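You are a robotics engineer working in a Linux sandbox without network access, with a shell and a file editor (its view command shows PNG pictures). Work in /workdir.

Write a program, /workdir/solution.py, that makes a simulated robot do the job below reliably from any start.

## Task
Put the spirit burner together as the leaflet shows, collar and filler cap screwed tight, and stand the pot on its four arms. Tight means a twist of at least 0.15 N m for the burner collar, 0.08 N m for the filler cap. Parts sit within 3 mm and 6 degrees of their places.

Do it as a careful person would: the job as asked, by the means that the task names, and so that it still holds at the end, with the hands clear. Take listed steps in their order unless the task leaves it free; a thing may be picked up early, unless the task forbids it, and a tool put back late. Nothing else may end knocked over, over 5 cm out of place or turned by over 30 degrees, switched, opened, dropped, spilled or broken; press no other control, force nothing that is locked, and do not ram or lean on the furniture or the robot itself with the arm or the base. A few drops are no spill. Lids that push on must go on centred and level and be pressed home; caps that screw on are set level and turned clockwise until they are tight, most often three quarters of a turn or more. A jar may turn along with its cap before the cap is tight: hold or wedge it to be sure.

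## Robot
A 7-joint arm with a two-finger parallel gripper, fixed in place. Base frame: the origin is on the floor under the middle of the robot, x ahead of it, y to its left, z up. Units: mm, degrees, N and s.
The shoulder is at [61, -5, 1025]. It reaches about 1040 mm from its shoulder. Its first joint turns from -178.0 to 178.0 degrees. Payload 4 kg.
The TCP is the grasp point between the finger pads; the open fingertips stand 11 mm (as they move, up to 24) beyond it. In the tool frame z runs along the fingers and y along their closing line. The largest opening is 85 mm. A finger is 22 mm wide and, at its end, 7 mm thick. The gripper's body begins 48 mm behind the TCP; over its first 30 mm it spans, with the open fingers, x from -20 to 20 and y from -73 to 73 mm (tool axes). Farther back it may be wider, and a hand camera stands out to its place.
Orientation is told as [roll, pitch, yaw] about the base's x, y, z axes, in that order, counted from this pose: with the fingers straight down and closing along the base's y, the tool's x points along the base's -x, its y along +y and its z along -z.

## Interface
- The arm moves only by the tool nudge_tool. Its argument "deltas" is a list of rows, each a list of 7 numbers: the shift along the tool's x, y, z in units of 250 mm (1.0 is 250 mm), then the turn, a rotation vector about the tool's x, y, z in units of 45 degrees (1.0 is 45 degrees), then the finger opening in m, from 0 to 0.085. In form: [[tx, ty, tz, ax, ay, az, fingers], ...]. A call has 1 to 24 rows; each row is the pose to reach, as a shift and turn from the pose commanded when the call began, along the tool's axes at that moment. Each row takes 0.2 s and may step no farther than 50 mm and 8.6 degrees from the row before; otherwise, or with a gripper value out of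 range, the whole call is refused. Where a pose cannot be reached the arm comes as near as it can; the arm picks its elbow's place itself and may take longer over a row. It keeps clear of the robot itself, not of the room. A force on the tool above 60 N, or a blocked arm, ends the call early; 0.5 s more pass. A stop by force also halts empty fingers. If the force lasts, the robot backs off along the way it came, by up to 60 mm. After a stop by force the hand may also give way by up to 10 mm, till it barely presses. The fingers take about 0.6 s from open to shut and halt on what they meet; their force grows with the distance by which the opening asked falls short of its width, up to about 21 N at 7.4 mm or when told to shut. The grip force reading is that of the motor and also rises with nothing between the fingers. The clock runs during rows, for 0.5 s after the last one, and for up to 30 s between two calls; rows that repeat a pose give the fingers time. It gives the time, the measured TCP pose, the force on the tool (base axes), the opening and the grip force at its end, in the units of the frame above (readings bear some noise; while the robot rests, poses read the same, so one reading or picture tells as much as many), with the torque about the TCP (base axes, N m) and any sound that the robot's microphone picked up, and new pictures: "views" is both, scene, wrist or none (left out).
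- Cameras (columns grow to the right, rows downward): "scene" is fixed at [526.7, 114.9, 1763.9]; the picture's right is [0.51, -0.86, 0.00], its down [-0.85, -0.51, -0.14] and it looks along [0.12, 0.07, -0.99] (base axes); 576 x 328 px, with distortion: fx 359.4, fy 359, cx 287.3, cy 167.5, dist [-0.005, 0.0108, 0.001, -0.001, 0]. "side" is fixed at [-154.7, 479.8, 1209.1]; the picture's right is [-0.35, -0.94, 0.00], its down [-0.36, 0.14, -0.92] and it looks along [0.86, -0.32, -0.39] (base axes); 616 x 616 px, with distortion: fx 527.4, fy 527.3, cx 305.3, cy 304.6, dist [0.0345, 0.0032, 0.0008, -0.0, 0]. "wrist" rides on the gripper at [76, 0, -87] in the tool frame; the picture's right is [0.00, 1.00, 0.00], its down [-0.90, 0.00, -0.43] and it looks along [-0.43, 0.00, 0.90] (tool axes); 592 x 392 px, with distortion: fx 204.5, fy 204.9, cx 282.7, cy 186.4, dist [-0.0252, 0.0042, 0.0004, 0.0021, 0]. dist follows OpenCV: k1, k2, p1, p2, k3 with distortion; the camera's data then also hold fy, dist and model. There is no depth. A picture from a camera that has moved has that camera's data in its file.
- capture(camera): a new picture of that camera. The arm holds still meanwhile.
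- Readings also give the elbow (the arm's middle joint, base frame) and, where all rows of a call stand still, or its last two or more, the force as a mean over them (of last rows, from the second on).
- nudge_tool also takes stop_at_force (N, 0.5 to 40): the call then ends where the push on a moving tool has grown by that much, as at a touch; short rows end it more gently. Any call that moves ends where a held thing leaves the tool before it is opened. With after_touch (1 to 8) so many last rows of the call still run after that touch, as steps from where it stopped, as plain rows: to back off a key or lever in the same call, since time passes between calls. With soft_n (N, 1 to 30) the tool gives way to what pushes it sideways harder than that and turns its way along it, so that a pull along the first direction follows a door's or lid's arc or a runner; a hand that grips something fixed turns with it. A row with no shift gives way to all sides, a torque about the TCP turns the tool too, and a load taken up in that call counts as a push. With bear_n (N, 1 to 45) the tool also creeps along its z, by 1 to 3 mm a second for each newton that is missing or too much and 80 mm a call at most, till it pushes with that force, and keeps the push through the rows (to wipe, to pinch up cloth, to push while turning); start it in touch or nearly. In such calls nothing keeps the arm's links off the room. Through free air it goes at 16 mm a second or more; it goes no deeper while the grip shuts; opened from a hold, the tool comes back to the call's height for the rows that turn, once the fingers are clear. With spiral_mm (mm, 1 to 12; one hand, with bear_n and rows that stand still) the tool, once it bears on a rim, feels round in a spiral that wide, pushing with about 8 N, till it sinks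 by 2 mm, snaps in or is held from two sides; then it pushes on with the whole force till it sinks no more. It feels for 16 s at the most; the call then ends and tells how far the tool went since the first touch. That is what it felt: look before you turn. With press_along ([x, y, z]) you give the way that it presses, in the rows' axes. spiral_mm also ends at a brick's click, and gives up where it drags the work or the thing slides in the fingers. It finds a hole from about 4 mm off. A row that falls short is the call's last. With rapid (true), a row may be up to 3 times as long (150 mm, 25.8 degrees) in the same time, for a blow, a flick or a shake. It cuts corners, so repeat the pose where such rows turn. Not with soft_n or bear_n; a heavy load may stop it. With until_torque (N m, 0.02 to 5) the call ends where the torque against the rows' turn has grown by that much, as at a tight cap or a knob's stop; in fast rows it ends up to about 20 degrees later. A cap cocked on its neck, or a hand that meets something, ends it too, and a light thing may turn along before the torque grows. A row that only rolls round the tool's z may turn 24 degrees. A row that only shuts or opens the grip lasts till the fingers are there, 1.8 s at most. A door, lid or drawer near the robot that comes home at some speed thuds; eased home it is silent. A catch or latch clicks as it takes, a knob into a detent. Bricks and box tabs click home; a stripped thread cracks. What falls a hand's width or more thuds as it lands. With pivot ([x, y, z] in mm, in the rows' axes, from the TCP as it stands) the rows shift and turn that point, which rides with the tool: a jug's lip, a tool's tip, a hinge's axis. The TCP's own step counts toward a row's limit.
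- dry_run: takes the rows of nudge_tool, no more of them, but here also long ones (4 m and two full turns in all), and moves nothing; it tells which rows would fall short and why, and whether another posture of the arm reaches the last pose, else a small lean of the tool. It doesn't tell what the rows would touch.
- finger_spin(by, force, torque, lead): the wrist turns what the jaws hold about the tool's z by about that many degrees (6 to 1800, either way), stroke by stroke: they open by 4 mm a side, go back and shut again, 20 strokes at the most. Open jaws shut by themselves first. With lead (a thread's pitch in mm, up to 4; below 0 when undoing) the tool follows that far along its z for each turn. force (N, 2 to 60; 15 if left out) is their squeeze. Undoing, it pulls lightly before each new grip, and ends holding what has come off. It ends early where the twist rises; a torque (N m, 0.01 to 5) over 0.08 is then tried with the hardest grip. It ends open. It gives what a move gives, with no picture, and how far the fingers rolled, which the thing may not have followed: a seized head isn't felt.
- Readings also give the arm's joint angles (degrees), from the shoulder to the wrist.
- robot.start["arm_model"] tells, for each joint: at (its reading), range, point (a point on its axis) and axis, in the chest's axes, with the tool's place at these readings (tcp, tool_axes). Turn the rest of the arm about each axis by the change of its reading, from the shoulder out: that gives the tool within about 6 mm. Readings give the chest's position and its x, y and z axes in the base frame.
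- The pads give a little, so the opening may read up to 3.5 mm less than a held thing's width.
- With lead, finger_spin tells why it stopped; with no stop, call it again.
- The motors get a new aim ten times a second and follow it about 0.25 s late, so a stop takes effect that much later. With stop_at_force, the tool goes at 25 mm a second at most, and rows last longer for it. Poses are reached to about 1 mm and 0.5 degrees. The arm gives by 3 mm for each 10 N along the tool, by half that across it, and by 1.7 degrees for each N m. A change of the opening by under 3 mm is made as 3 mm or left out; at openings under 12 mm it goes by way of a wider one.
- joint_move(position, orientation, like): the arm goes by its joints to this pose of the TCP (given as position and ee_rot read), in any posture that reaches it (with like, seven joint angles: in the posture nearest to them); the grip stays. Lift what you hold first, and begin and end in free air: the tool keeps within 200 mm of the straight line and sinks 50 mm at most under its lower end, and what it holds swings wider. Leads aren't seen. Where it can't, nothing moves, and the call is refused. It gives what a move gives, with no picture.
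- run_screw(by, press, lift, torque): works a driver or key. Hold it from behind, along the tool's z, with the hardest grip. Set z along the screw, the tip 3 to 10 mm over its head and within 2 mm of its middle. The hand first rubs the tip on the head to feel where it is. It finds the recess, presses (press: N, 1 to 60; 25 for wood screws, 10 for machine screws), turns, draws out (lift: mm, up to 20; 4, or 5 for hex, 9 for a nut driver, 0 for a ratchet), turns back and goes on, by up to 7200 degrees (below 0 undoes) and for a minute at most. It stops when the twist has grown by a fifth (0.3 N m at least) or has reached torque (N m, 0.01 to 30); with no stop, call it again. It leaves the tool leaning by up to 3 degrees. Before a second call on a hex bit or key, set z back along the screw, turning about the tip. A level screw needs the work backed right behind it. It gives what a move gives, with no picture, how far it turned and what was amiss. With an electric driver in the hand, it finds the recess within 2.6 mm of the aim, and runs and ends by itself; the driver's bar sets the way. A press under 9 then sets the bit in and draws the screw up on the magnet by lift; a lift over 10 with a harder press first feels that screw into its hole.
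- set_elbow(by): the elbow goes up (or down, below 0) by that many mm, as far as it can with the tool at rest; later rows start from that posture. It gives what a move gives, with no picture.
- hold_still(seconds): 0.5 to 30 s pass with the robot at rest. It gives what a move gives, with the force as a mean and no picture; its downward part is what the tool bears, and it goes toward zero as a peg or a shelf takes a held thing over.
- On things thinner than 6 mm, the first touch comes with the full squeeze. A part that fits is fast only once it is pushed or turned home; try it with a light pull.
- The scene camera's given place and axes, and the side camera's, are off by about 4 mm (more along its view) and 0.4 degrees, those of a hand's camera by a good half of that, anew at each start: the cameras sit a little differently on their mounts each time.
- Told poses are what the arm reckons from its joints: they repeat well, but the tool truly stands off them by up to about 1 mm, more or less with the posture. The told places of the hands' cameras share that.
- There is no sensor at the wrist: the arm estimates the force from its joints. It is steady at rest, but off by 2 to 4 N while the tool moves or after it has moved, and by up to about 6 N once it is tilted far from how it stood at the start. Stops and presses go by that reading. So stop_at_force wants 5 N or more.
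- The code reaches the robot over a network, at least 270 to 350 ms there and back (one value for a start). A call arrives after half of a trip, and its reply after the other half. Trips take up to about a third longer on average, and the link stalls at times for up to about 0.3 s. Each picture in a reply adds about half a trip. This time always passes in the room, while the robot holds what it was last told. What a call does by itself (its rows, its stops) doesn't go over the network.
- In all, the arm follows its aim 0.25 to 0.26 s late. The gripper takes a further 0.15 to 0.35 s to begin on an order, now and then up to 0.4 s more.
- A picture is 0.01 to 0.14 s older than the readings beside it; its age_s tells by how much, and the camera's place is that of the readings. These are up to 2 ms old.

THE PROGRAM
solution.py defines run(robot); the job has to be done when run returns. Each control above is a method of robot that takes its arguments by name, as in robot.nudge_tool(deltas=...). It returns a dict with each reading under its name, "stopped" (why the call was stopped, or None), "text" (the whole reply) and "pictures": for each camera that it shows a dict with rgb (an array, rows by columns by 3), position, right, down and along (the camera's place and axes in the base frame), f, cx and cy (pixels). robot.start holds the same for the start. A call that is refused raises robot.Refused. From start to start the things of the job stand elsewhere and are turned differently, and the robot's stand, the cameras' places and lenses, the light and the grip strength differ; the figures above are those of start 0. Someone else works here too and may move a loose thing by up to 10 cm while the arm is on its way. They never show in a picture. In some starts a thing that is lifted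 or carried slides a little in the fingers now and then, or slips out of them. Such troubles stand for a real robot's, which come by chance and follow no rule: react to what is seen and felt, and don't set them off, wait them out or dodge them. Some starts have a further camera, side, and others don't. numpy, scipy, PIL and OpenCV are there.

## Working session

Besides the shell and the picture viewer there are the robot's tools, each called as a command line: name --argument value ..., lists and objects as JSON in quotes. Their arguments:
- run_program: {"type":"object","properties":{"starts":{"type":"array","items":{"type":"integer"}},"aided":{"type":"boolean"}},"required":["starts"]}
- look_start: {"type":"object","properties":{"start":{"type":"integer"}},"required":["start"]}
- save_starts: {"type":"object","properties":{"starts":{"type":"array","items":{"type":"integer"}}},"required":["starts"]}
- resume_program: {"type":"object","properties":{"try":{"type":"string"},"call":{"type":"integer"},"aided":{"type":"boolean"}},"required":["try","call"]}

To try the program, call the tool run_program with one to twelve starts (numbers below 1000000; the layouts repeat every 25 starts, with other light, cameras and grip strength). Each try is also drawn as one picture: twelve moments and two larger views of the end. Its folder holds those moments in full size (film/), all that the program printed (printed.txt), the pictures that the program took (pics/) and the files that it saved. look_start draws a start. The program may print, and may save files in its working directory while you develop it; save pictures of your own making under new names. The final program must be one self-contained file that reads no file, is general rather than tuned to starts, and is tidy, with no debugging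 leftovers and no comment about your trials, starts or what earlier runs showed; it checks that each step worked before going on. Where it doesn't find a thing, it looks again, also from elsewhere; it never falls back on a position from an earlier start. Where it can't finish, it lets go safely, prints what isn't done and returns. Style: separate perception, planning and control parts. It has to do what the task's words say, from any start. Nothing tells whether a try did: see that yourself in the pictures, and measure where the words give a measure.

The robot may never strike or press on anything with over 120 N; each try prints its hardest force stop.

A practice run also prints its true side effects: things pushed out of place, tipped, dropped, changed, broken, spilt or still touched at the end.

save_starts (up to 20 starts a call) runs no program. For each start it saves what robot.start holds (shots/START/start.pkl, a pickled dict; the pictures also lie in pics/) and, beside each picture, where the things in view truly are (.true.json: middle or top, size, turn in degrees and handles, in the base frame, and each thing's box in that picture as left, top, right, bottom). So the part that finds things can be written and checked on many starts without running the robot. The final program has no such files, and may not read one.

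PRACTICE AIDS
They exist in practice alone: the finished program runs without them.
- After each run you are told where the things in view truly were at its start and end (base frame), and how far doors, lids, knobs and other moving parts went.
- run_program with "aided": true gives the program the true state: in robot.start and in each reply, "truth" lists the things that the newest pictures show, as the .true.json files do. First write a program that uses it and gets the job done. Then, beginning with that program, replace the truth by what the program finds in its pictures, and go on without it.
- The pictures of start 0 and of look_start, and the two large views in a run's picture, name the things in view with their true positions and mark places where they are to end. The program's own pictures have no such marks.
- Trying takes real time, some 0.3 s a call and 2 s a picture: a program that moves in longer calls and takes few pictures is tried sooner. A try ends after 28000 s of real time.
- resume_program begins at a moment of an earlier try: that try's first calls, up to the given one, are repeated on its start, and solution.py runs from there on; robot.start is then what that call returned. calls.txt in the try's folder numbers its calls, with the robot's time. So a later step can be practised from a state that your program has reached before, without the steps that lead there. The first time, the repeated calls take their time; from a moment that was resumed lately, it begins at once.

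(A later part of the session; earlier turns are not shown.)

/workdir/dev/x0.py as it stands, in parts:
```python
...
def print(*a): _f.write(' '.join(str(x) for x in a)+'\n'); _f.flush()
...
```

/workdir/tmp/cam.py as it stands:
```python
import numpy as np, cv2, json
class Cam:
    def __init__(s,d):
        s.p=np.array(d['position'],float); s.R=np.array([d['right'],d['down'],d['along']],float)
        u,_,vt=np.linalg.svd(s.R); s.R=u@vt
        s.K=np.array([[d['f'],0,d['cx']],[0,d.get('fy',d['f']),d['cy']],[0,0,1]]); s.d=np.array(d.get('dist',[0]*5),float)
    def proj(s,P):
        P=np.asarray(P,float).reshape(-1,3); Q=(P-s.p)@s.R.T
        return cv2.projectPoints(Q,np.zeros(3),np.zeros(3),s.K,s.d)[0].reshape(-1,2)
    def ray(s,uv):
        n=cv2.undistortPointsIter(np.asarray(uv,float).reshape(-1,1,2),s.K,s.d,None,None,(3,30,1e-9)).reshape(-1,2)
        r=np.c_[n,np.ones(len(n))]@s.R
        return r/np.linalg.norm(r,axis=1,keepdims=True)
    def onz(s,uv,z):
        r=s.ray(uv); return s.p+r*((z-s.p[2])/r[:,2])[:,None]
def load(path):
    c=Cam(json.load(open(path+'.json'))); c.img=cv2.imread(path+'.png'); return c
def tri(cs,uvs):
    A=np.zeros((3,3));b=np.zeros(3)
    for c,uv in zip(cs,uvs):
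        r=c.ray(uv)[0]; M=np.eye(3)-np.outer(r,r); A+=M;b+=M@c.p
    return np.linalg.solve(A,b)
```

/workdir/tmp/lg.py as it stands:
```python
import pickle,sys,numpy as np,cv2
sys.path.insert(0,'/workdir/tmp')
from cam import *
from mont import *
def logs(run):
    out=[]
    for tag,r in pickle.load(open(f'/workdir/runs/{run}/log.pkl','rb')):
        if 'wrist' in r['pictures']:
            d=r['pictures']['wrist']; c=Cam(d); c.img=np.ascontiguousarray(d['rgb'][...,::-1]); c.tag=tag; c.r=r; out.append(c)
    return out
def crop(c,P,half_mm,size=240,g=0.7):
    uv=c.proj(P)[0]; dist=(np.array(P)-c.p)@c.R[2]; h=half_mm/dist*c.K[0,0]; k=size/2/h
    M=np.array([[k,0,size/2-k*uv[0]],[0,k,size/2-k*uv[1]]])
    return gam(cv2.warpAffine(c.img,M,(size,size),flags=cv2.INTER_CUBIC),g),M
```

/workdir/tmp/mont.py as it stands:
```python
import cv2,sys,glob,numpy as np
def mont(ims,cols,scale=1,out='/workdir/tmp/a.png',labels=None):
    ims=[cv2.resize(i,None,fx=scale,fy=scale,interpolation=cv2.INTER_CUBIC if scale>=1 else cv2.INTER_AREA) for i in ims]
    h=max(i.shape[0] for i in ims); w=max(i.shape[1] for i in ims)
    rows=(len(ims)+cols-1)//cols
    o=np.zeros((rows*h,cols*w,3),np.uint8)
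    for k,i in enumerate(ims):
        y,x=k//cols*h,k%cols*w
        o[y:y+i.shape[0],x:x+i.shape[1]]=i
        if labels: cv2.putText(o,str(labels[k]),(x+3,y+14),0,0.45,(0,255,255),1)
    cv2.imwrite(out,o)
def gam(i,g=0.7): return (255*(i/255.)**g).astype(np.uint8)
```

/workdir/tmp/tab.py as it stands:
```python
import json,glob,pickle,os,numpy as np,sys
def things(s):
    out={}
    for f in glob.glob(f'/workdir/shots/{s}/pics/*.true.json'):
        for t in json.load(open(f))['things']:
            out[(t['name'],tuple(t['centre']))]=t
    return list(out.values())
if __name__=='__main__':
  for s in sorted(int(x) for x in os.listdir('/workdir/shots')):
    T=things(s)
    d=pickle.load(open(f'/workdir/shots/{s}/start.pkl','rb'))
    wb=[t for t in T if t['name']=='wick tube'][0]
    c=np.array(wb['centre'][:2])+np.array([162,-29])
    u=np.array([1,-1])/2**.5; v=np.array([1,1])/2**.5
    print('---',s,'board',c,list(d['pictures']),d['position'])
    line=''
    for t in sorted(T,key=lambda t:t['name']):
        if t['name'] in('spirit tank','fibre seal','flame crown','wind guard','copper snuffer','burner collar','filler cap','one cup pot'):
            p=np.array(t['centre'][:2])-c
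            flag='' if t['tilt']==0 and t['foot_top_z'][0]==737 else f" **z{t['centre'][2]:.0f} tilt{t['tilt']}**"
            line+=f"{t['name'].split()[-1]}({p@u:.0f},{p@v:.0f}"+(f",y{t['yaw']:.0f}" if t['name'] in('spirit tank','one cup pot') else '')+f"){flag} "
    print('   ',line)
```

```bash
cd /workdir; python3 - <<'E'
import pickle,numpy as np,sys
sys.path.insert(0,'tmp')
from scipy.spatial.transform import Rotation as Rot
for s in (0,1,7):
    m=pickle.load(open(f'shots/{s}/start.pkl','rb'))['arm_model']
    P=np.array(m['point']);A=np.array(m['axis']); 
    print(np.round(np.linalg.norm(np.diff(np.r_[P,[m['tcp']]],axis=0),axis=1),1), np.linalg.norm(P[3]-P[1]),np.linalg.norm(P[5]-P[3]),np.linalg.norm(np.array(m['tcp'])-P[5]),P[0],P[1],m['range'])
m=pickle.load(open(f'shots/0/start.pkl','rb'))['arm_model']
def fk(q):
    R=np.eye(3);t=np.zeros(3)
    for p,a,d in zip(m['point'],m['axis'],np.array(q)-m['at']):
        r=Rot.from_rotvec(np.array(a)/np.linalg.norm(a)*d,degrees=True).as_matrix()
        t=t+R@(p-r@p);R=R@r
    return R@m['tcp']+t+[0,0,1024.8],R@np.array(m['tool_axes']).T
L=pickle.load(open('runs/006_start0/log.pkl','rb'))
for tag,r in L[::5]:
    p,R=fk(r['joint angles']); Rm=Rot.from_euler('xyz',r['ee_rot'],degrees=True).as_matrix()@np.diag([-1,1,-1])
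    print(np.round(p-r['position'],1),np.round(Rot.from_matrix(R@Rm.T).magnitude()*57.3,2), round(np.linalg.norm(np.array(r['position'])-309.5*Rm[:,2]-[60,0,1025])), r['joint angles'][3])
E
python3 tmp/tab.py | grep -- --- | awk '{print $4,$5}' | sort | uniq -c; grep -c . runs/006_start0/calls.txt
```

```text
[128.5 210.5 210.5 208.5 105.9 167.4 142.1] 420.79099324961794 314.40108142307656 309.5002100160838 [  60.     0.  -128.4] [61.2 -5.2  0. ] [[-175.0, 175.0], [-126.0, 126.0], [-175.0, 175.0], [2.0, 145.0], [-175.0, 175.0], [-117.0, 117.0], [-175.0, 175.0]]
[128.5 210.5 210.5 208.5 106.  167.4 142.1] 420.7293310431304 314.4183836864505 309.50016155084637 [  60.     0.  -128.4] [65.3 -1.   0. ] [[-175.0, 175.0], [-126.0, 126.0], [-175.0, 175.0], [2.0, 145.0], [-175.0, 175.0], [-117.0, 117.0], [-175.0, 175.0]]
[128.5 210.5 210.5 208.6 105.9 167.5 142. ] 420.77756594191186 314.43170959685347 309.50008077543373 [  60.     0.  -128.4] [62.2 -4.9  0. ] [[-175.0, 175.0], [-126.0, 126.0], [-175.0, 175.0], [2.0, 145.0], [-175.0, 175.0], [-117.0, 117.0], [-175.0, 175.0]]
[-0.3  0.1 -0.4] 0.06 549 85.7
[-0.2  0.5 -0.2] 0.08 735 2.9
[ 0.2 -0.8 -0.5] 0.07 676 48.7
[-0.3  0.2  0.3] 0.07 736 2.3
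[-0.3 -0.5 -0.6] 0.08 736 1.7
[ 0.  -0.5  0.3] 0.04 620 67.3
[-0.  -0.7 -0.1] 0.13 555 84.8
[-0.2  0.6  0.2] 0.07 576 79.3
[-0.3 -0.3 -0.3] 0.02 663 53.6
      3 [487. 289.]
      3 [523. 254.]
      6 [523. 325.]
      4 [558. 218.]
      3 [558. 289.]
      2 [558. 360.]
      3 [593. 183.]
      2 [593. 254.]
      2 [593. 325.]
      3 [664. 254.]
      1 [664. 325.]
125
```

```bash
cd /workdir; cat > dev/x1.py <<'E'
import numpy as np, cv2, json, pickle, time
from scipy.spatial.transform import Rotation as Rot
R0=np.diag([-1.,1.,-1.])
Z=np.array([0,0,1.])
U=np.array([1,-1,0])/2**.5; V=np.array([1,1,0])/2**.5
def rotm(e): return Rot.from_euler('xyz',e,degrees=True).as_matrix()@R0
def eul(R): return Rot.from_matrix(R@R0.T).as_euler('xyz',degrees=True)
def rv(w): return Rot.from_rotvec(w,degrees=True).as_matrix()
def vr(R): return Rot.from_matrix(R).as_rotvec(degrees=True)
def Ry(t): return rv([0,t,0])
def Rz(t): return rv([0,0,t])
def wrap(a): return (a+180)%360-180
def down(h): return Rz(h)@np.diag([1.,-1,-1])
def split(R):
    z=R[:,2]; ax=np.cross(-Z,z); n=np.linalg.norm(ax)
    t=ax/n*np.degrees(np.arctan2(n,-z[2])) if n>1e-9 else np.zeros(3)
    x=rv(-t)@R[:,0]
    return t,np.degrees(np.arctan2(x[1],x[0]))
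SH=np.array([60,0,1025.])
def az(p): return np.degrees(np.arctan2(p[1],p[0]-60))
def reach(p,R): return np.linalg.norm(p-309.5*R[:,2]-SH)
CAM=np.array([76,0,-87.]); LOOK=np.array([-0.4306,0,0.9025])
LOG=[]
_f=open('log.txt','a')
def print(*a): _f.write(' '.join(str(x) for x in a)+'\n'); _f.flush()
class A:
    def __init__(s,robot):
        s.r=robot; s.truth={}; s.arms=[]; s.note(robot.start); s.sync(); s.g=min(0.085,s.last['gripper_width']/1000); s.t0=time.time()
    def note(s,r,tag=''):
        s.last=r
        for t in r.get('truth',[]) or []:
            s.truth[t['name']]=t
        arms=[t for t in r.get('truth',[]) or [] if t['name']=='pot arm']
        if arms: s.arms=arms
        if r.get('pictures'): LOG.append((tag,r))
        return r
    def meas(s): return np.array(s.last['position']),rotm(s.last['ee_rot'])
    def sync(s): s.p,s.R=s.meas()
    def say(s,tag):
        r=s.last
        print(f"{r['time_s']:.1f}/{time.time()-s.t0:.0f}",tag,np.round(s.p,1),'err',np.round(r['position']-s.p,1),np.round(vr(s.meas()[1]@s.R.T),1),r['stopped'] or '','F',r.get('mean force') or r['ft_force'],r['moment'],'w',r['gripper_width'],r['grip_force'],np.round(r['joint angles']).astype(int), *[l for l in r['text'].split('\n') if l.split(':')[0] not in('time_s','position','ee_rot','ft_force','mean force','moment','gripper_width','grip_force','joint angles','elbow',"joints allow a turn about the tool's z of",'chest position','chest axes')])
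    def rows(s,ways,step,turn):
        out=[]; p,R=s.p,s.R; j7=None
        for q,S in ways:
            q=np.array(q,float); S=R if S is None else S
            t0,h0=split(R); t1,h1=split(S)
            if j7 is None: j7=s.last['joint angles'][6]; j7=j7+wrap(h0-az(p)-j7)
            j1=wrap(h1-az(q)); dh=(j1+az(q))-(j7+az(p)); j7=j1
            n=int(max(1,np.ceil(np.linalg.norm(q-p)/step),np.ceil(np.hypot(dh,np.linalg.norm(t1-t0))/turn)))
            for i in range(1,n+1): k=i/n; out.append((p+(q-p)*k,rv(t0+(t1-t0)*k)@down(h0+dh*k)))
            p,R=q,S
        return out
    def path(s,ways,g=None,views='none',tag='',step=48,turn=8.2,hold=1,free=True,**k):
        if g is not None: s.g=g/1000
        P=s.rows(ways,step,turn); P+=[P[-1]]*hold
        while P:
            part,P=P[:24],P[24:]
            rows=[[float(x) for x in list(s.R.T@(p-s.p)/250)+list(vr(s.R.T@R)/45)+[s.g]] for p,R in part]
            s.note(s.r.nudge_tool(deltas=rows,views='none' if P else views,**k),tag)
            s.p,s.R=part[-1]
            s.say(tag)
            p,R=s.meas()
            if s.last['stopped'] or (free and (np.linalg.norm(p-s.p)>3 or np.linalg.norm(vr(R@s.R.T))>2)):
                print('   SHORT'); s.sync(); break
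        return s.last
    def go(s,p=None,R=None,**k): return s.path([(s.p if p is None else p,R)],**k)
    def hop(s,p,R,z=880,**k):
        ways=[]
        if s.p[2]<z: ways.append((np.r_[s.p[:2],z],None))
        if p[2]<z: ways.append((np.r_[p[:2],z],R))
        return s.path(ways+[(p,R)],**k)
    def call(s,name,tag='',**k):
        s.note(getattr(s.r,name)(**k),tag); s.sync(); s.say(name+' '+tag); return s.last
def view(T,h,pitch,zmin):
    R=down(h)@Ry(-(pitch-25.5)); d=R@LOOK
    for dist in range(90,300,5):
        p=T-d*dist-R@CAM
        if p[2]>zmin: break
    return p,R
def dump(name='log.pkl'): pickle.dump(LOG,open(name,'wb'))
E
cat > dev/e2.py <<'E'
def run(robot):
    a=A(robot)
    W=np.array(a.truth['wick tube']['centre']); c=np.array([W[0]+162,W[1]-29,0])
    a.hop(c+Z*1000-V*40,down(45),z=1000,views='wrist',tag='over')
    a.hop(c+Z*950-V*20-U*200,down(45),views='wrist',tag='over')
    names=['wick tube','fibre seal','flame crown','copper snuffer','burner collar','filler cap','wind guard','one cup pot','arm rack']
    odd=[n for n in names if n in a.truth and a.truth[n]['tilt']>5]
    for name in odd or names:
        if name not in a.truth: continue
        t=a.truth[name]; T=np.array(t['centre'])
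        big=name in('one cup pot','arm rack')
        if name=='arm rack': T=T+Z*30
        if name=='one cup pot': T=T-35*np.array([np.cos(np.radians(t['yaw'])),np.sin(np.radians(t['yaw'])),0])
        left=(T-c)@U<-250
        for h,pitch in (((45,10),(-45,40),(-90,35),(120,15)) if odd else ((45,5),(-45,45),(135,30 if left else 45))):
            p,R=view(T,h,pitch,850 if big else 815)
            if max(reach(p,R),reach(np.r_[p[:2],860],R))>728: print('skip',name,h); continue
            a.hop(p,R,z=860 if not big else 880,views='wrist',tag=name)
    a.go(np.r_[a.p[:2],900])
    dump()
E
cat dev/x1.py dev/e2.py > solution.py
```

```text
(no output)
```

run_program --starts '[2,5,13,24]' --aided true

```text
start 2: the program ran to its end; ended at 139 s after 37 calls; force stops 0; side effects: none; picture: runs/007_start2/film.png
truly, at the start (base frame, mm): spirit tank middle [543.0, 208.0, 761.0], turned -48.0 degrees; wick tube middle [396.0, 247.0, 767.0], turned -45.0 degrees; fibre seal middle [306.0, 337.0, 739.0], turned -29.0 degrees; flame crown middle [482.0, 330.0, 743.0], turned -144.0 degrees; wind guard middle [457.0, 447.0, 756.0], turned -87.0 degrees; copper snuffer middle [562.0, 390.0, 757.0], turned 141.0 degrees; pot arm middle [593.0, 87.0, 779.0], turned -135.0 degrees; pot arm middle [620.0, 60.0, 779.0], turned -135.0 degrees; pot arm middle [647.0, 33.0, 779.0], turned -135.0 degrees; pot arm middle [674.0, 6.0, 779.0], turned -135.0 degrees; one cup pot middle [781.0, 198.0, 778.0], turned -53.0 degrees; burner collar middle [315.0, 261.0, 746.0], turned -31.0 degrees; filler cap middle [646.0, 126.0, 747.0], turned 21.0 degrees; arm rack middle [619.0, 32.0, 749.0], turned -45.0 degrees; dry tag middle [833.0, -182.0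, 767.0], turned 45.0 degrees
truly, at the end (base frame, mm): spirit tank middle [543.0, 208.0, 761.0], turned -48.0 degrees; wick tube middle [396.0, 247.0, 767.0], turned -45.0 degrees; fibre seal middle [306.0, 337.0, 739.0], turned -29.0 degrees; flame crown middle [482.0, 330.0, 743.0], turned -144.0 degrees; wind guard middle [457.0, 447.0, 756.0], turned -87.0 degrees; copper snuffer middle [562.0, 390.0, 757.0], turned 141.0 degrees; pot arm middle [593.0, 87.0, 779.0], turned -135.0 degrees; pot arm middle [620.0, 60.0, 779.0], turned -135.0 degrees; pot arm middle [647.0, 33.0, 779.0], turned -135.0 degrees; pot arm middle [674.0, 6.0, 779.0], turned -135.0 degrees; one cup pot middle [781.0, 198.0, 778.0], turned -53.0 degrees; burner collar middle [315.0, 261.0, 746.0], turned -31.0 degrees; filler cap middle [646.0, 126.0, 747.0], turned 21.0 degrees; arm rack middle [618.0, 31.0, 749.0], turned -45.0 degrees; grey work board middle [559.0, 219.0, 731.0], turned -45.0 degrees; wick block middle [396.0, 247.0, 747.0], turned -45.0 degrees

start 5: the program ran to its end; ended at 41 s after 12 calls; force stops 0; side effects: none; picture: runs/007_start5/film.png
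truly, at the start (base frame, mm): spirit tank middle [576.0, 237.0, 761.0], turned -45.0 degrees; wick tube middle [396.0, 247.0, 767.0], turned -45.0 degrees; fibre seal middle [473.0, 139.0, 739.0], turned 56.0 degrees; flame crown middle [499.0, 332.0, 743.0], turned -96.0 degrees; wind guard middle [470.0, 450.0, 756.0], turned -33.0 degrees; copper snuffer middle [686.0, 320.0, 745.0], turned -100.0 degrees; pot arm middle [593.0, 87.0, 779.0], turned -135.0 degrees; pot arm middle [620.0, 60.0, 779.0], turned -135.0 degrees; pot arm middle [647.0, 33.0, 779.0], turned -135.0 degrees; pot arm middle [674.0, 6.0, 779.0], turned -135.0 degrees; one cup pot middle [776.0, 191.0, 778.0], turned 148.0 degrees; burner collar middle [307.0, 366.0, 741.0], turned 51.0 degrees; filler cap middle [618.0, 435.0, 735.0], turned 119.0 degrees; small tea glass middle [251.0, 400.0, 764.0], turned -45.0 degrees; small tea glass middle [191.0, 460.0, 764.0], turned -45.0 degrees; small tea glass middle [315.0, 463.0, 764.0], turned -45.0 degrees
truly, at the end (base frame, mm): spirit tank middle [576.0, 237.0, 761.0], turned -45.0 degrees; wick tube middle [396.0, 247.0, 767.0], turned -45.0 degrees; fibre seal middle [473.0, 139.0, 739.0], turned 56.0 degrees; flame crown middle [499.0, 332.0, 743.0], turned -96.0 degrees; wind guard middle [470.0, 450.0, 756.0], turned -33.0 degrees; copper snuffer middle [686.0, 320.0, 745.0], turned -100.0 degrees; pot arm middle [593.0, 87.0, 779.0], turned -135.0 degrees; pot arm middle [620.0, 60.0, 779.0], turned -135.0 degrees; pot arm middle [647.0, 33.0, 779.0], turned -135.0 degrees; pot arm middle [674.0, 6.0, 779.0], turned -135.0 degrees; one cup pot middle [776.0, 191.0, 778.0], turned 148.0 degrees; burner collar middle [307.0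, 366.0, 741.0], turned 51.0 degrees; filler cap middle [618.0, 435.0, 735.0], turned 119.0 degrees; burner leaflet middle [831.0, 415.0, 858.0], turned -47.0 degrees; grey work board middle [559.0, 219.0, 731.0], turned -45.0 degrees; carrier stem middle [385.0, 527.0, 820.0], turned -45.0 degrees

start 13: the program ran to its end; ended at 33 s after 10 calls; force stops 0; side effects: none; picture: runs/007_start13/film.png
truly, at the start (base frame, mm): spirit tank middle [612.0, 272.0, 761.0], turned -45.0 degrees; wick tube middle [431.0, 283.0, 767.0], turned -45.0 degrees; fibre seal middle [371.0, 432.0, 727.0], turned -50.0 degrees; flame crown middle [466.0, 315.0, 743.0], turned -156.0 degrees; wind guard middle [508.0, 490.0, 756.0], turned -49.0 degrees; copper snuffer middle [777.0, 334.0, 735.0], turned 129.0 degrees; pot arm middle [629.0, 122.0, 779.0], turned -135.0 degrees; pot arm middle [656.0, 96.0, 779.0], turned -135.0 degrees; pot arm middle [682.0, 69.0, 779.0], turned -135.0 degrees; pot arm middle [709.0, 42.0, 779.0], turned -135.0 degrees; one cup pot middle [799.0, 178.0, 778.0], turned -113.0 degrees; burner collar middle [302.0, 376.0, 740.0], turned -129.0 degrees; filler cap middle [534.0, 421.0, 747.0], turned 142.0 degrees; arm rack middle [654.0, 67.0, 749.0], turned -45.0 degrees
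truly, at the end (base frame, mm): spirit tank middle [612.0, 272.0, 761.0], turned -45.0 degrees; wick tube middle [431.0, 283.0, 767.0], turned -45.0 degrees; fibre seal middle [371.0, 432.0, 727.0], turned -50.0 degrees; flame crown middle [466.0, 315.0, 743.0], turned -156.0 degrees; wind guard middle [508.0, 490.0, 756.0], turned -49.0 degrees; copper snuffer middle [777.0, 334.0, 735.0], turned 129.0 degrees; pot arm middle [629.0, 122.0, 779.0], turned -135.0 degrees; pot arm middle [656.0, 96.0, 779.0], turned -135.0 degrees; pot arm middle [682.0, 69.0, 779.0], turned -135.0 degrees; pot arm middle [709.0, 42.0, 779.0], turned -135.0 degrees; one cup pot middle [799.0, 178.0, 778.0], turned -113.0 degrees; burner collar middle [302.0, 376.0, 740.0], turned -129.0 degrees; filler cap middle [534.0, 421.0, 747.0], turned 142.0 degrees; small tea glass middle [286.0, 435.0, 764.0], turned -45.0 degrees; small tea glass middle [350.0, 499.0, 764.0], turned -45.0 degrees; small tea glass middle [226.0, 495.0, 764.0], turned -45.0 degrees

start 24: the program ran to its end; ended at 29 s after 9 calls; force stops 0; side effects: none; picture: runs/007_start24/film.png
truly, at the start (base frame, mm): spirit tank middle [541.0, 272.0, 761.0], turned -45.0 degrees; wick tube middle [361.0, 283.0, 767.0], turned -45.0 degrees; fibre seal middle [439.0, 197.0, 739.0], turned 166.0 degrees; flame crown middle [539.0, 473.0, 738.0], turned 43.0 degrees; wind guard middle [407.0, 505.0, 756.0], turned 53.0 degrees; copper snuffer middle [392.0, 322.0, 757.0], turned 121.0 degrees; pot arm middle [558.0, 122.0, 779.0], turned -135.0 degrees; pot arm middle [585.0, 96.0, 779.0], turned -135.0 degrees; pot arm middle [612.0, 69.0, 779.0], turned -135.0 degrees; pot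 arm middle [639.0, 42.0, 779.0], turned -135.0 degrees; one cup pot middle [708.0, 195.0, 778.0], turned 126.0 degrees; burner collar middle [431.0, 394.0, 746.0], turned -96.0 degrees; filler cap middle [416.0, 240.0, 747.0], turned 92.0 degrees; arm rack middle [583.0, 67.0, 749.0], turned -45.0 degrees; dry tag middle [798.0, -147.0, 767.0], turned 45.0 degrees; clean tag middle [826.0, -175.0, 767.0], turned 45.0 degrees
truly, at the end (base frame, mm): spirit tank middle [541.0, 272.0, 761.0], turned -45.0 degrees; wick tube middle [361.0, 283.0, 767.0], turned -45.0 degrees; fibre seal middle [439.0, 197.0, 739.0], turned 166.0 degrees; flame crown middle [539.0, 473.0, 738.0], turned 43.0 degrees; wind guard middle [407.0, 505.0, 756.0], turned 53.0 degrees; copper snuffer middle [392.0, 322.0, 757.0], turned 121.0 degrees; pot arm middle [558.0, 122.0, 779.0], turned -135.0 degrees; pot arm middle [585.0, 96.0, 779.0], turned -135.0 degrees; pot arm middle [612.0, 69.0, 779.0], turned -135.0 degrees; pot arm middle [639.0, 42.0, 779.0], turned -135.0 degrees; one cup pot middle [708.0, 195.0, 778.0], turned 126.0 degrees; burner collar middle [431.0, 394.0, 746.0], turned -96.0 degrees; filler cap middle [416.0, 240.0, 747.0], turned 92.0 degrees; burner leaflet middle [756.0, 507.0, 858.0], turned -58.0 degrees; carrier stem middle [350.0, 562.0, 820.0], turned -45.0 degrees; carrying ring middle [410.0, 626.0, 751.0], turned -45.0 degrees
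```

```bash
cd /workdir; ls runs; for r in runs/*start{2,5,13,24}; do stat -c %y $r/solution.py $r/log.txt; tail -1 $r/log.txt | cut -c1-200; grep -c SHORT $r/log.txt; done
```

```text
002_start1
004_start1
005_start1
006_start0
007_start13
007_start2
007_start24
007_start5
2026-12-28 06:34:16.842952456 +0000
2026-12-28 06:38:05.086238604 +0000
138.7/227  [596.7  52.3 900. ] err [0.6 0.1 0.1] [-0.1 -0.1  0.1]  F [-0.7, 0.2, 0.9] [-0.2, -0.22, -0.06] w 85.0 0.0 [-14  43 -50  92  58  64  79]
2
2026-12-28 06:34:16.695828175 +0000
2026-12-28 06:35:34.244535452 +0000
40.9/77  [622.8 426.6 900. ] err [-0.3 -1.1  0.3] [ 0.2 -0.1  0.1]  F [0.6, -0.1, 2.1] [-0.14, 0.04, 0.01] w 85.1 0.1 [ 38  67  32  23 -40  94  93]
0
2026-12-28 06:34:14.600310580 +0000
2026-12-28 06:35:20.110700745 +0000
32.9/64  [307.5 366.5 900. ] err [-0.2 -0.2  0.5] [ 0.2 -0.1 -0.1]  F [0.6, 0.0, -0.9] [-0.06, 0.0, 0.12] w 85.2 0.2 [ 22  31 -39 104  13  47  55]
0
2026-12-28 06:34:15.622976889 +0000
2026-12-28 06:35:13.846232345 +0000
28.6/57  [544.5 463.5 900. ] err [0.3 0.  0. ] [ 0.  -0.  -0.3]  F [0.9, 1.7, -1.7] [-0.13, 0.09, -0.01] w 85.2 0.1 [ 28  61 -39  43  24  80  68]
0
```

```bash
cd /workdir; grep -B1 SHORT runs/007_start2/log.txt | cut -c1-400; python3 -c "
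import sys; sys.path.insert(0,'tmp')
from lg import *
for runs,out in ((['007_start2'],'tmp/a.png'),(['007_start5','007_start13','007_start24'],'tmp/b.png')):
  ims=[]
  for run in runs:
    L=logs(run); T={t['name']:t for c in L for t in c.r['truth']}
    for c in L:
      if c.tag in T:
        t=T[c.tag]; h={'one cup pot':85,'arm rack':90,'wind guard':45,'wick tube':40}.get(c.tag,26)
        P=np.array(t['centre'])+[0,0,20*(c.tag=='arm rack')]
        ims.append(crop(c,P,h)[0])
  mont(ims,8 if out[4]=='a' else 6,1,out)
"
```

```text
93.2/160 filler cap [664.8 107.2 817.6] err [0.2 1.9 2.8] [-0.2  0.1 -0.2]  F [0.2, 1.3, 6.1] [-0.2, -0.26, 0.2] w 85.4 0.0 [ -4  66 -23  42   6  85 -54]
   SHORT
99.0/170 filler cap [627.2 144.8 860. ] err [-1.1 -1.7 -2.4] [0.3 0.  0.3]  F [-2.5, 0.9, 0.6] [-0.15, -0.46, 0.16] w 85.0 0.3 [  0  51 -45  83  59  66  74]
   SHORT
```

View /workdir/tmp/a.png

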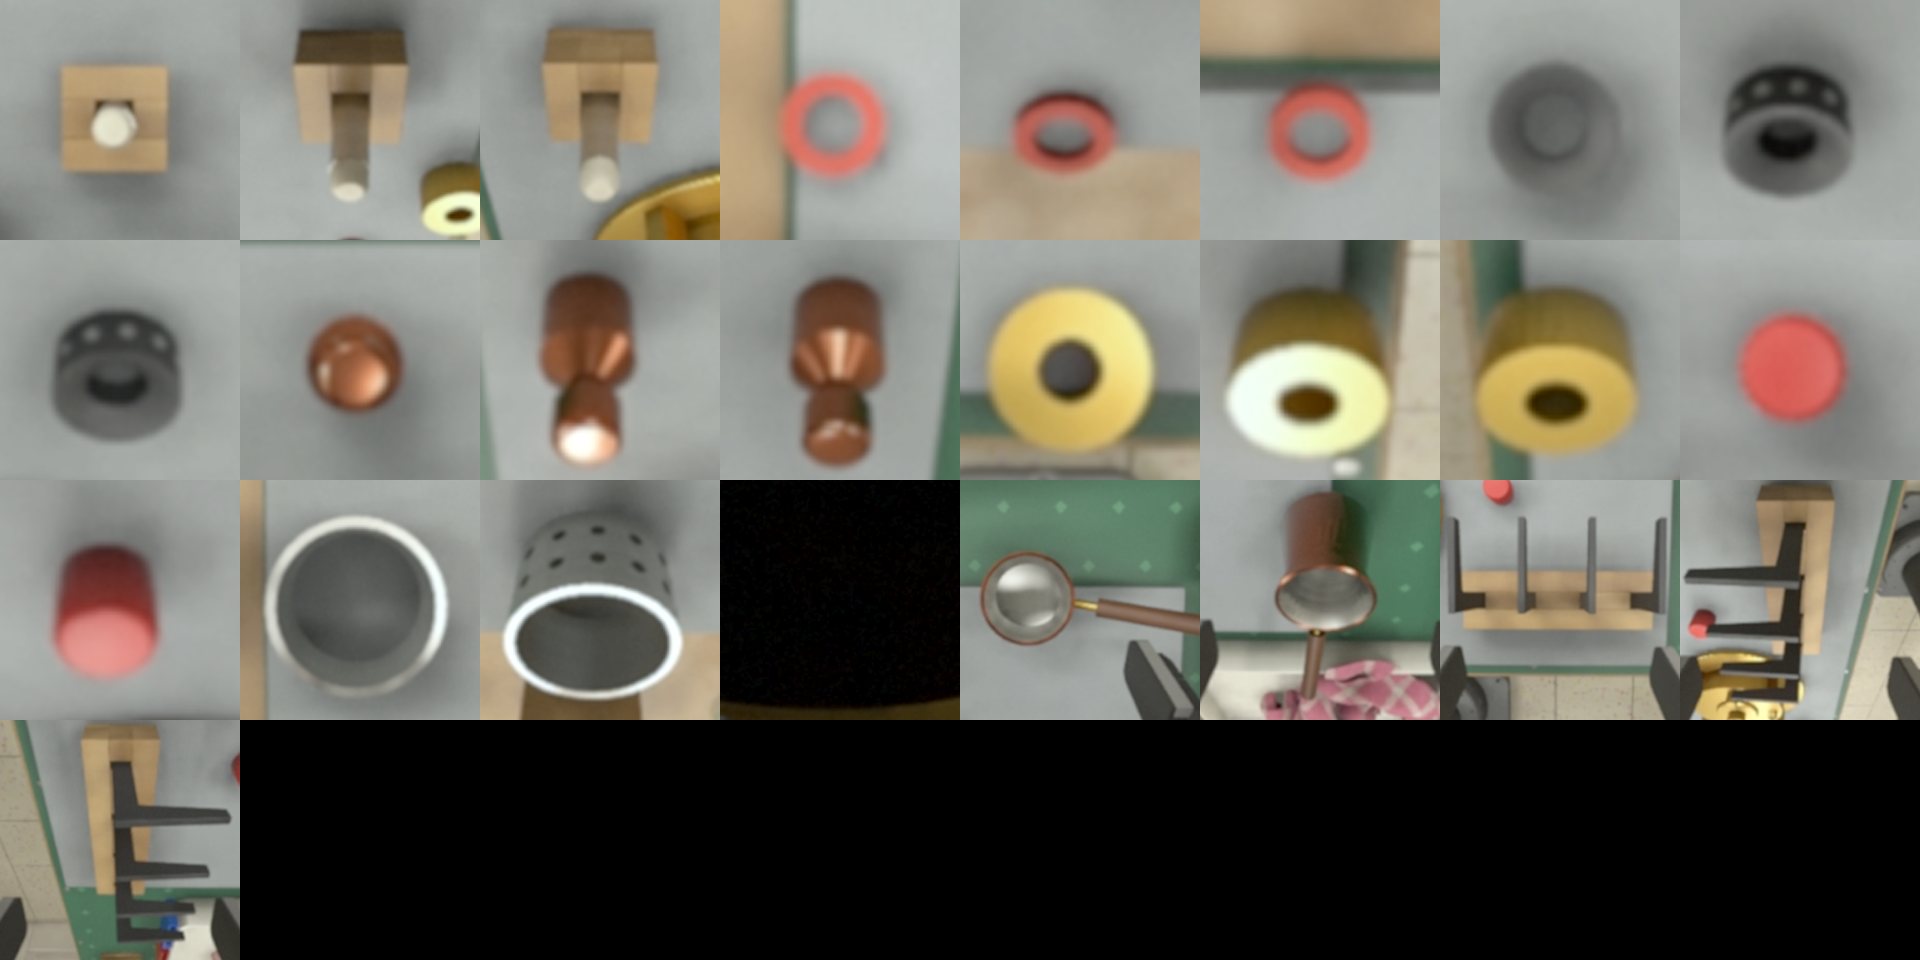

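View /workdir/tmp/b.png

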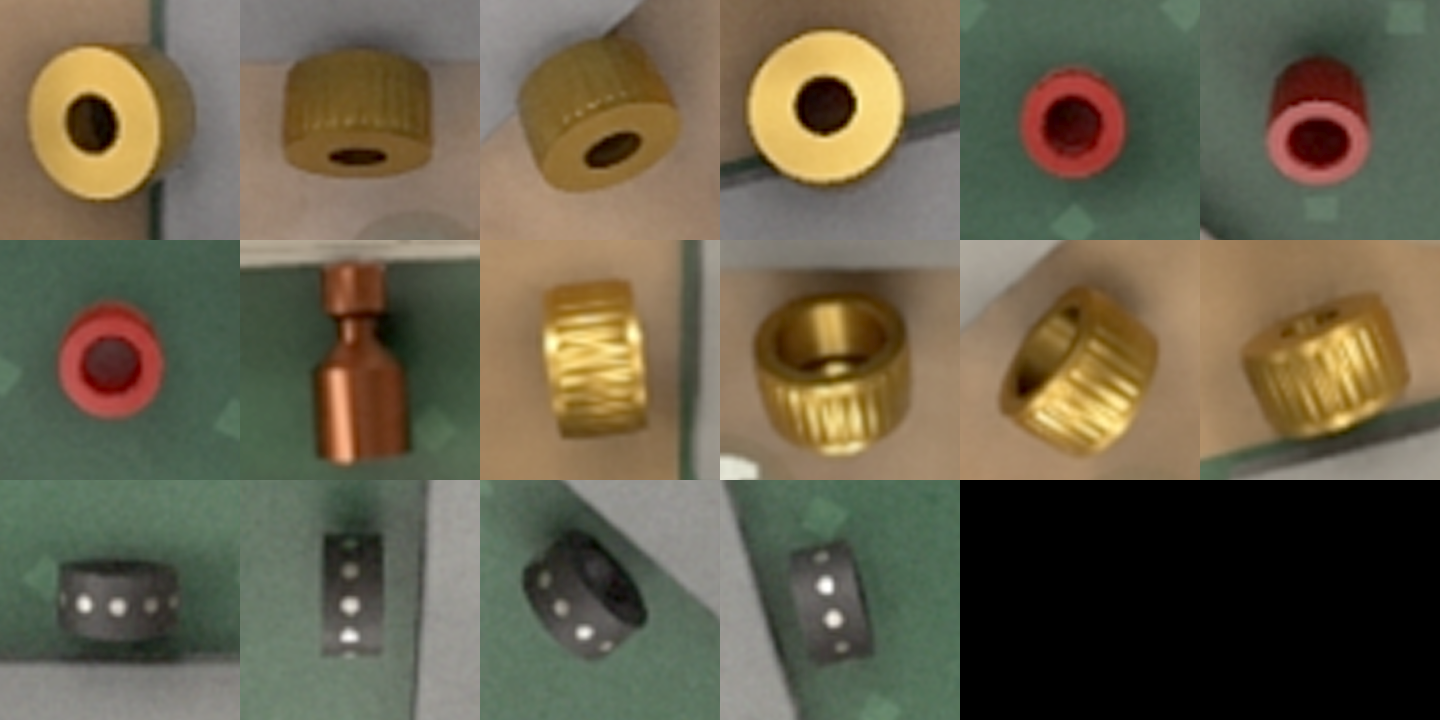

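```bash
cd /workdir
cat > dev/fit0.py <<'E'
import numpy as np, cv2
from scipy.spatial.transform import Rotation as Rot
def rv(w): return Rot.from_rotvec(w,degrees=True).as_matrix()
class Lathe:
    def __init__(s,prof,at=(0,0),soft=()):
        s.prof=np.array(prof,float); s.at=np.array([at[0],at[1],0.]); s.soft=soft
        s.n=None
    def edges(s,eye,ns=None):
        P=[];T=[];e=eye-s.at; counts=[]
        k=0
        for i,(r,z) in enumerate(s.prof):
            if r<0.01 or i in s.soft: continue
            n=ns[k] if ns else int(np.clip(r*3,24,140)); k+=1; counts.append(n)
            a=np.arange(n)*2*np.pi/n
            P.append(np.c_[r*np.cos(a),r*np.sin(a),np.full(n,z)]); T.append(np.c_[-np.sin(a),np.cos(a),np.zeros(n)])
        for (r0,z0),(r1,z1) in zip(s.prof[:-1],s.prof[1:]):
            n=ns[k] if ns else (int(abs(z1-z0)/1.5) if z1-z0>2.5 else 0); k+=1; counts.append(n)
            if not n: continue
            c=np.clip((r0+(r1-r0)/(z1-z0)*(e[2]-z0))/max(np.hypot(*e[:2]),1e-6),-1,1)
            t=(np.arange(n)+.5)/n
            for sg in(-1,1):
                a=np.arctan2(e[1],e[0])+sg*np.arccos(c); d=np.array([np.cos(a),np.sin(a),0])
                A=d*r0+[0,0,z0];B=d*r1+[0,0,z1]
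                P.append(A+t[:,None]*(B-A)+(0 if abs(c)<1 else np.array([0,0,1e4]))); T.append(np.tile((B-A)/np.linalg.norm(B-A),(n,1)))
        return np.vstack(P)+s.at,np.vstack(T),counts
    def hit(s,o,d):
        o=o-s.at; best=np.full(len(d),np.inf)
        with np.errstate(all='ignore'):
          for (r0,z0),(r1,z1) in zip(s.prof[:-1],s.prof[1:]):
            if abs(z1-z0)<1e-3:
                t=(z0-o[2])/d[:,2]; r=np.hypot(o[0]+t*d[:,0],o[1]+t*d[:,1]); ok=(r>=min(r0,r1))&(r<=max(r0,r1))&(t>0)
                best=np.where(ok&(t<best),t,best)
            else:
                k=(r1-r0)/(z1-z0); m=r0+k*(o[2]-z0)
                a=d[:,0]**2+d[:,1]**2-(k*d[:,2])**2; b=o[0]*d[:,0]+o[1]*d[:,1]-m*k*d[:,2]; c=o[0]**2+o[1]**2-m*m
                q=np.sqrt(b*b-a*c-1e-4)
                for t in((-b-q)/a,(-b+q)/a):
                    z=o[2]+t*d[:,2]; ok=(z>=min(z0,z1))&(z<=max(z0,z1))&(t>0)
                    best=np.where(ok&(t<best),t,best)
        return best
class Box:
    def __init__(s,lo,hi,turn=0,top=False): s.lo=np.array(lo,float); s.hi=np.array(hi,float); s.R=rv([0,0,turn]); s.top=top
    def edges(s,eye,ns=None):
        P=[];T=[];counts=[];k=0
        for ax in range(2 if s.top else 3):
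            o=[i for i in range(3) if i!=ax]
            for a in(s.lo,s.hi):
                for b in((s.hi,) if s.top else (s.lo,s.hi)):
                    n=ns[k] if ns else int(np.clip((s.hi[ax]-s.lo[ax])/2,2,60)); k+=1; counts.append(n)
                    p=np.zeros((n,3)); p[:,ax]=s.lo[ax]+(np.arange(n)+1)/(n+1)*(s.hi[ax]-s.lo[ax]); p[:,o[0]]=a[o[0]]; p[:,o[1]]=b[o[1]]
                    P.append(p);T.append(np.tile(np.eye(3)[ax],(n,1)))
        return np.vstack(P)@s.R.T,np.vstack(T)@s.R.T,counts
    def hit(s,o,d):
        if s.top: return np.full(len(d),np.inf)
        o=o@s.R; d=d@s.R
        with np.errstate(all='ignore'):
            a=(s.lo+.02-o)/d;b=(s.hi-.02-o)/d
        t0=np.minimum(a,b).max(1);t1=np.maximum(a,b).min(1)
        return np.where((t0<t1)&(t0>0),t0,np.inf)
def model_edges(model,eye,ns=None):
    E=[m.edges(eye,ns[i] if ns else None) for i,m in enumerate(model)]
    return np.vstack([e[0] for e in E]),np.vstack([e[1] for e in E]),[e[2] for e in E]
def visible(model,eye,P):
    d=P-eye; L=np.linalg.norm(d,axis=1); d=d/L[:,None]
    return (np.min([m.hit(eye,d) for m in model],0)>L-0.4)&(P[:,2]<5e3)
def project(c,P,Rc=None,pc=None):
    Q=(P-(c.p if pc is None else pc))@(c.R if Rc is None else Rc).T
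    x=Q[:,0]/Q[:,2];y=Q[:,1]/Q[:,2];r=x*x+y*y;k1,k2,p1,p2,k3=c.d
    g=1+r*(k1+r*(k2+r*k3))
    return np.c_[c.K[0,0]*(x*g+2*p1*x*y+p2*(r+2*x*x))+c.K[0,2],c.K[1,1]*(y*g+p1*(r+2*y*y)+2*p2*x*y)+c.K[1,2]]
def search(img,uv,n,rng):
    st=0.5; o=np.arange(-rng-1.5,rng+1.51,st)
    t=np.c_[-n[:,1],n[:,0]]; S=0
    for k in(-1,0,1):
        X=(uv+k*t)[:,None,:]+o[None,:,None]*n[:,None,:]
        S=S+cv2.remap(img,X[...,0].astype('f4'),X[...,1].astype('f4'),cv2.INTER_CUBIC,borderMode=cv2.BORDER_REPLICATE)/3
    G=np.linalg.norm(S[:,3:]+S[:,2:-1]-S[:,1:-2]-S[:,:-3],axis=2)/2; o=(o[3:]+o[:-3])/2
    pk=(G[:,1:-1]>=G[:,:-2])&(G[:,1:-1]>G[:,2:])
    sc=np.where(pk,np.sqrt(G[:,1:-1])*np.exp(-.5*(o[1:-1]/(rng*.6))**2),0); i=sc.argmax(1)+1; k=np.arange(len(uv))
    a,b,c=G[k,i-1],G[k,i],G[k,i+1]
    return o[i]+st*.5*(a-c)/np.minimum(a-2*b+c,-1e-6),np.where(sc.max(1)>0,b,0)
E
cat > dev/meas.py <<'E'
import sys; sys.path[:0]=['/workdir/tmp','/workdir/dev']
from lg import *; from fit0 import *
from scipy.optimize import least_squares
R0=np.diag([-1.,1.,-1.])
def rotm(e): return Rot.from_euler('xyz',e,degrees=True).as_matrix()@R0
def camfix(c,x):
    Rt=rotm(c.r['ee_rot']); return c.R@rv(Rt@x[3:6]).T,c.p+Rt@x[:3]
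FM=np.zeros((392,592),np.uint8)
for poly in ([(192,215),(220,215),(222,250),(200,300),(225,325),(250,315),(345,315),(365,325),(370,300),(350,250),(352,215),(385,215),(430,275),(480,275),(592,380),(592,392),(0,392),(0,375),(95,275),(145,275)],): cv2.fillPoly(FM,[np.array(poly)],1)
def solve(items,par,free,prior={},rngs=(5,4,3,2,2,1.5,1.5),verbose=True):
    """items: list of (view, fn(par)->(model,R,t), calkey)"""
    for c,_,_ in items: c.f=c.img.astype('f4')
    def cal(p,k): return np.array([p[k+n] for n in('x','y','z','a','b','c')])
    for rng in rngs:
        M=[]
        for c,fn,k in items:
            model,R,t=fn(par); Rc,pc=camfix(c,cal(par,k)); eye=(pc-t)@R
            P,T,ns=model_edges(model,eye); vis=visible(model,eye,P)
            uv=project(c,P@R.T+t,Rc,pc); d=project(c,(P+T*.1)@R.T+t,Rc,pc)-uv; d/=np.linalg.norm(d,axis=1,keepdims=True)+1e-12; n=np.c_[d[:,1],-d[:,0]]
            vis&=(uv[:,0]>4)&(uv[:,0]<587)&(uv[:,1]>4)&(uv[:,1]<387)
            i=np.where(vis)[0]; i=i[FM[uv[i,1].astype(int),uv[i,0].astype(int)]==0]
            off,g=search(c.f,uv[i],n[i],rng); M.append((ns,i,uv[i]+off[:,None]*n[i],n[i],np.clip((g-4)/16,0,1)))
        def res(x):
            p=dict(par); p.update(zip(free,x)); out=[]
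            for (c,fn,k),(ns,i,q,n,w) in zip(items,M):
                model,R,t=fn(p); Rc,pc=camfix(c,cal(p,k)); P=model_edges(model,(pc-t)@R,ns)[0][i]
                out.append(np.clip(((project(c,P@R.T+t,Rc,pc)-q)*n).sum(1),-20,20)*w)
            out.append([(p[k]-m)/s*.3 for k,(m,s) in prior.items()])
            out.append((x-x0)*0.05)
            return np.concatenate(out)
        x0=np.array([par[k] for k in free],float)
        r=least_squares(res,x0,loss='cauchy',f_scale=max(.3,rng/5),max_nfev=6,diff_step=None,x_scale=1.0)
        par.update(zip(free,r.x))
    if verbose: print('med',np.median(np.abs(r.fun)).round(3),{k:round(float(par[k]),2) for k in free})
    return par
def draw(items,par,half,size=400,cols=3,out='/workdir/tmp/a.png',dz=0):
    ims=[]
    for c,fn,k in items:
        model,R,t=fn(par); Rc,pc=camfix(c,np.array([par[k+n] for n in 'xyzabc'])); eye=(pc-t)@R
        P,T,ns=model_edges(model,eye); P=P[visible(model,eye,P)]
        h=half(c) if callable(half) else half
        im,M=crop(c,(P.mean(0))@R.T+t,h,size)
        for u in project(c,P@R.T+t,Rc,pc)@M[:,:2].T+M[:,2]: cv2.circle(im,tuple(np.round(u*8).astype(int)),8,(255,0,0),-1,cv2.LINE_AA,3)
        ims.append(im)
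    mont(ims,cols,1,out)
def tank(p):
    m=[Lathe([(82,0),(p['fr'],p['fz']),(p['dr'],p['fz']),(p['dr'],p['dz']),(p['sr0'],p['dz']),(p['sr1'],p['sz']),(p['nr'],p['sz']),(p['nr'],p['nz']),(p['hr'],p['nz']),(p['hr'],10),(0,10)],soft=(0,9)),
       Lathe([(p['lr'],p['dz']),(p['lr'],p['lz']),(p['lh'],p['lz']),(0,p['lz'])],(0,-p['ld'])),
       Lathe([(p['pr'],p['dz']),(p['pr'],p['pz0']),(p['pr1'],p['pz']),(0,p['pz'])],(p['pd'],0),soft=(1,))]
    for a in(45,135,225,315):
        m+=[Box((p['k0'],-p['kw'],p['fz']),(p['k1'],p['kw'],p['kz']),a),Box((p['i0'],-p['iw'],0),(p['i1'],p['iw'],p['kz']),a,True)]
    return m
TP=dict(fr=82,fz=3,dr=56,dz=28,sr0=25,sr1=24,sz=33,nr=10,nz=48,hr=6.5,lr=5.5,lz=42,lh=3,ld=43,pr=6,pz0=41,pr1=5,pz=44,pd=43,k0=57,k1=77,kw=5,kz=36,i0=59,i1=75,iw=3)
if __name__=='__main__':
    L=[c for c in logs('005_start1') if c.tag.startswith('tank')]
    par=dict(TP,X=494,Y=287,Zt=737,yaw=44,**{'c'+n:0 for n in'xyzabc'})
    fn=lambda p:(tank(p),rv([0,0,p['yaw']]),np.array([p['X'],p['Y'],p['Zt']]))
    items=[(c,fn,'c') for c in L]
    pr={'c'+n:(0,2.4 if n in'xyz' else .25) for n in'xyzabc'}
    cal=['c'+n for n in'xyzabc']
    solve(items,par,['X','Y','yaw']+cal+['dz','dr','kz','k0','k1'],pr,rngs=(6,5,4))
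    solve(items,par,['X','Y','yaw']+cal+[k for k in TP if k not in('fr',)],pr)
    draw(items,par,95,600)
E
time python3 dev/meas.py
```

```text
med 0.537 {'X': 494.16, 'Y': 286.32, 'yaw': 44.31, 'cx': -0.02, 'cy': -2.67, 'cz': 2.08, 'ca': 0.07, 'cb': 0.52, 'cc': -0.17, 'dz': 30.7, 'dr': 54.2, 'kz': 34.02, 'k0': 56.48, 'k1': 75.24}
med 0.239 {'X': 494.24, 'Y': 286.15, 'yaw': 44.51, 'cx': 2.84, 'cy': -3.39, 'cz': 0.7, 'ca': -0.08, 'cb': -0.26, 'cc': -0.38, 'fz': 6.59, 'dr': 54.66, 'dz': 31.43, 'sr0': 24.88, 'sr1': 24.58, 'sz': 33.02, 'nr': 9.74, 'nz': 47.3, 'hr': 7.49, 'lr': 5.44, 'lz': 42.99, 'lh': 3.39, 'ld': 43.61, 'pr': 6.47, 'pz0': 41.95, 'pr1': 5.12, 'pz': 45.68, 'pd': 43.57, 'k0': 57.2, 'k1': 76.12, 'kw': 5.31, 'kz': 35.46, 'i0': 59.22, 'i1': 74.45, 'iw': 3.6}
real	0m15.747s
user	0m18.259s
sys	0m0.189s
```

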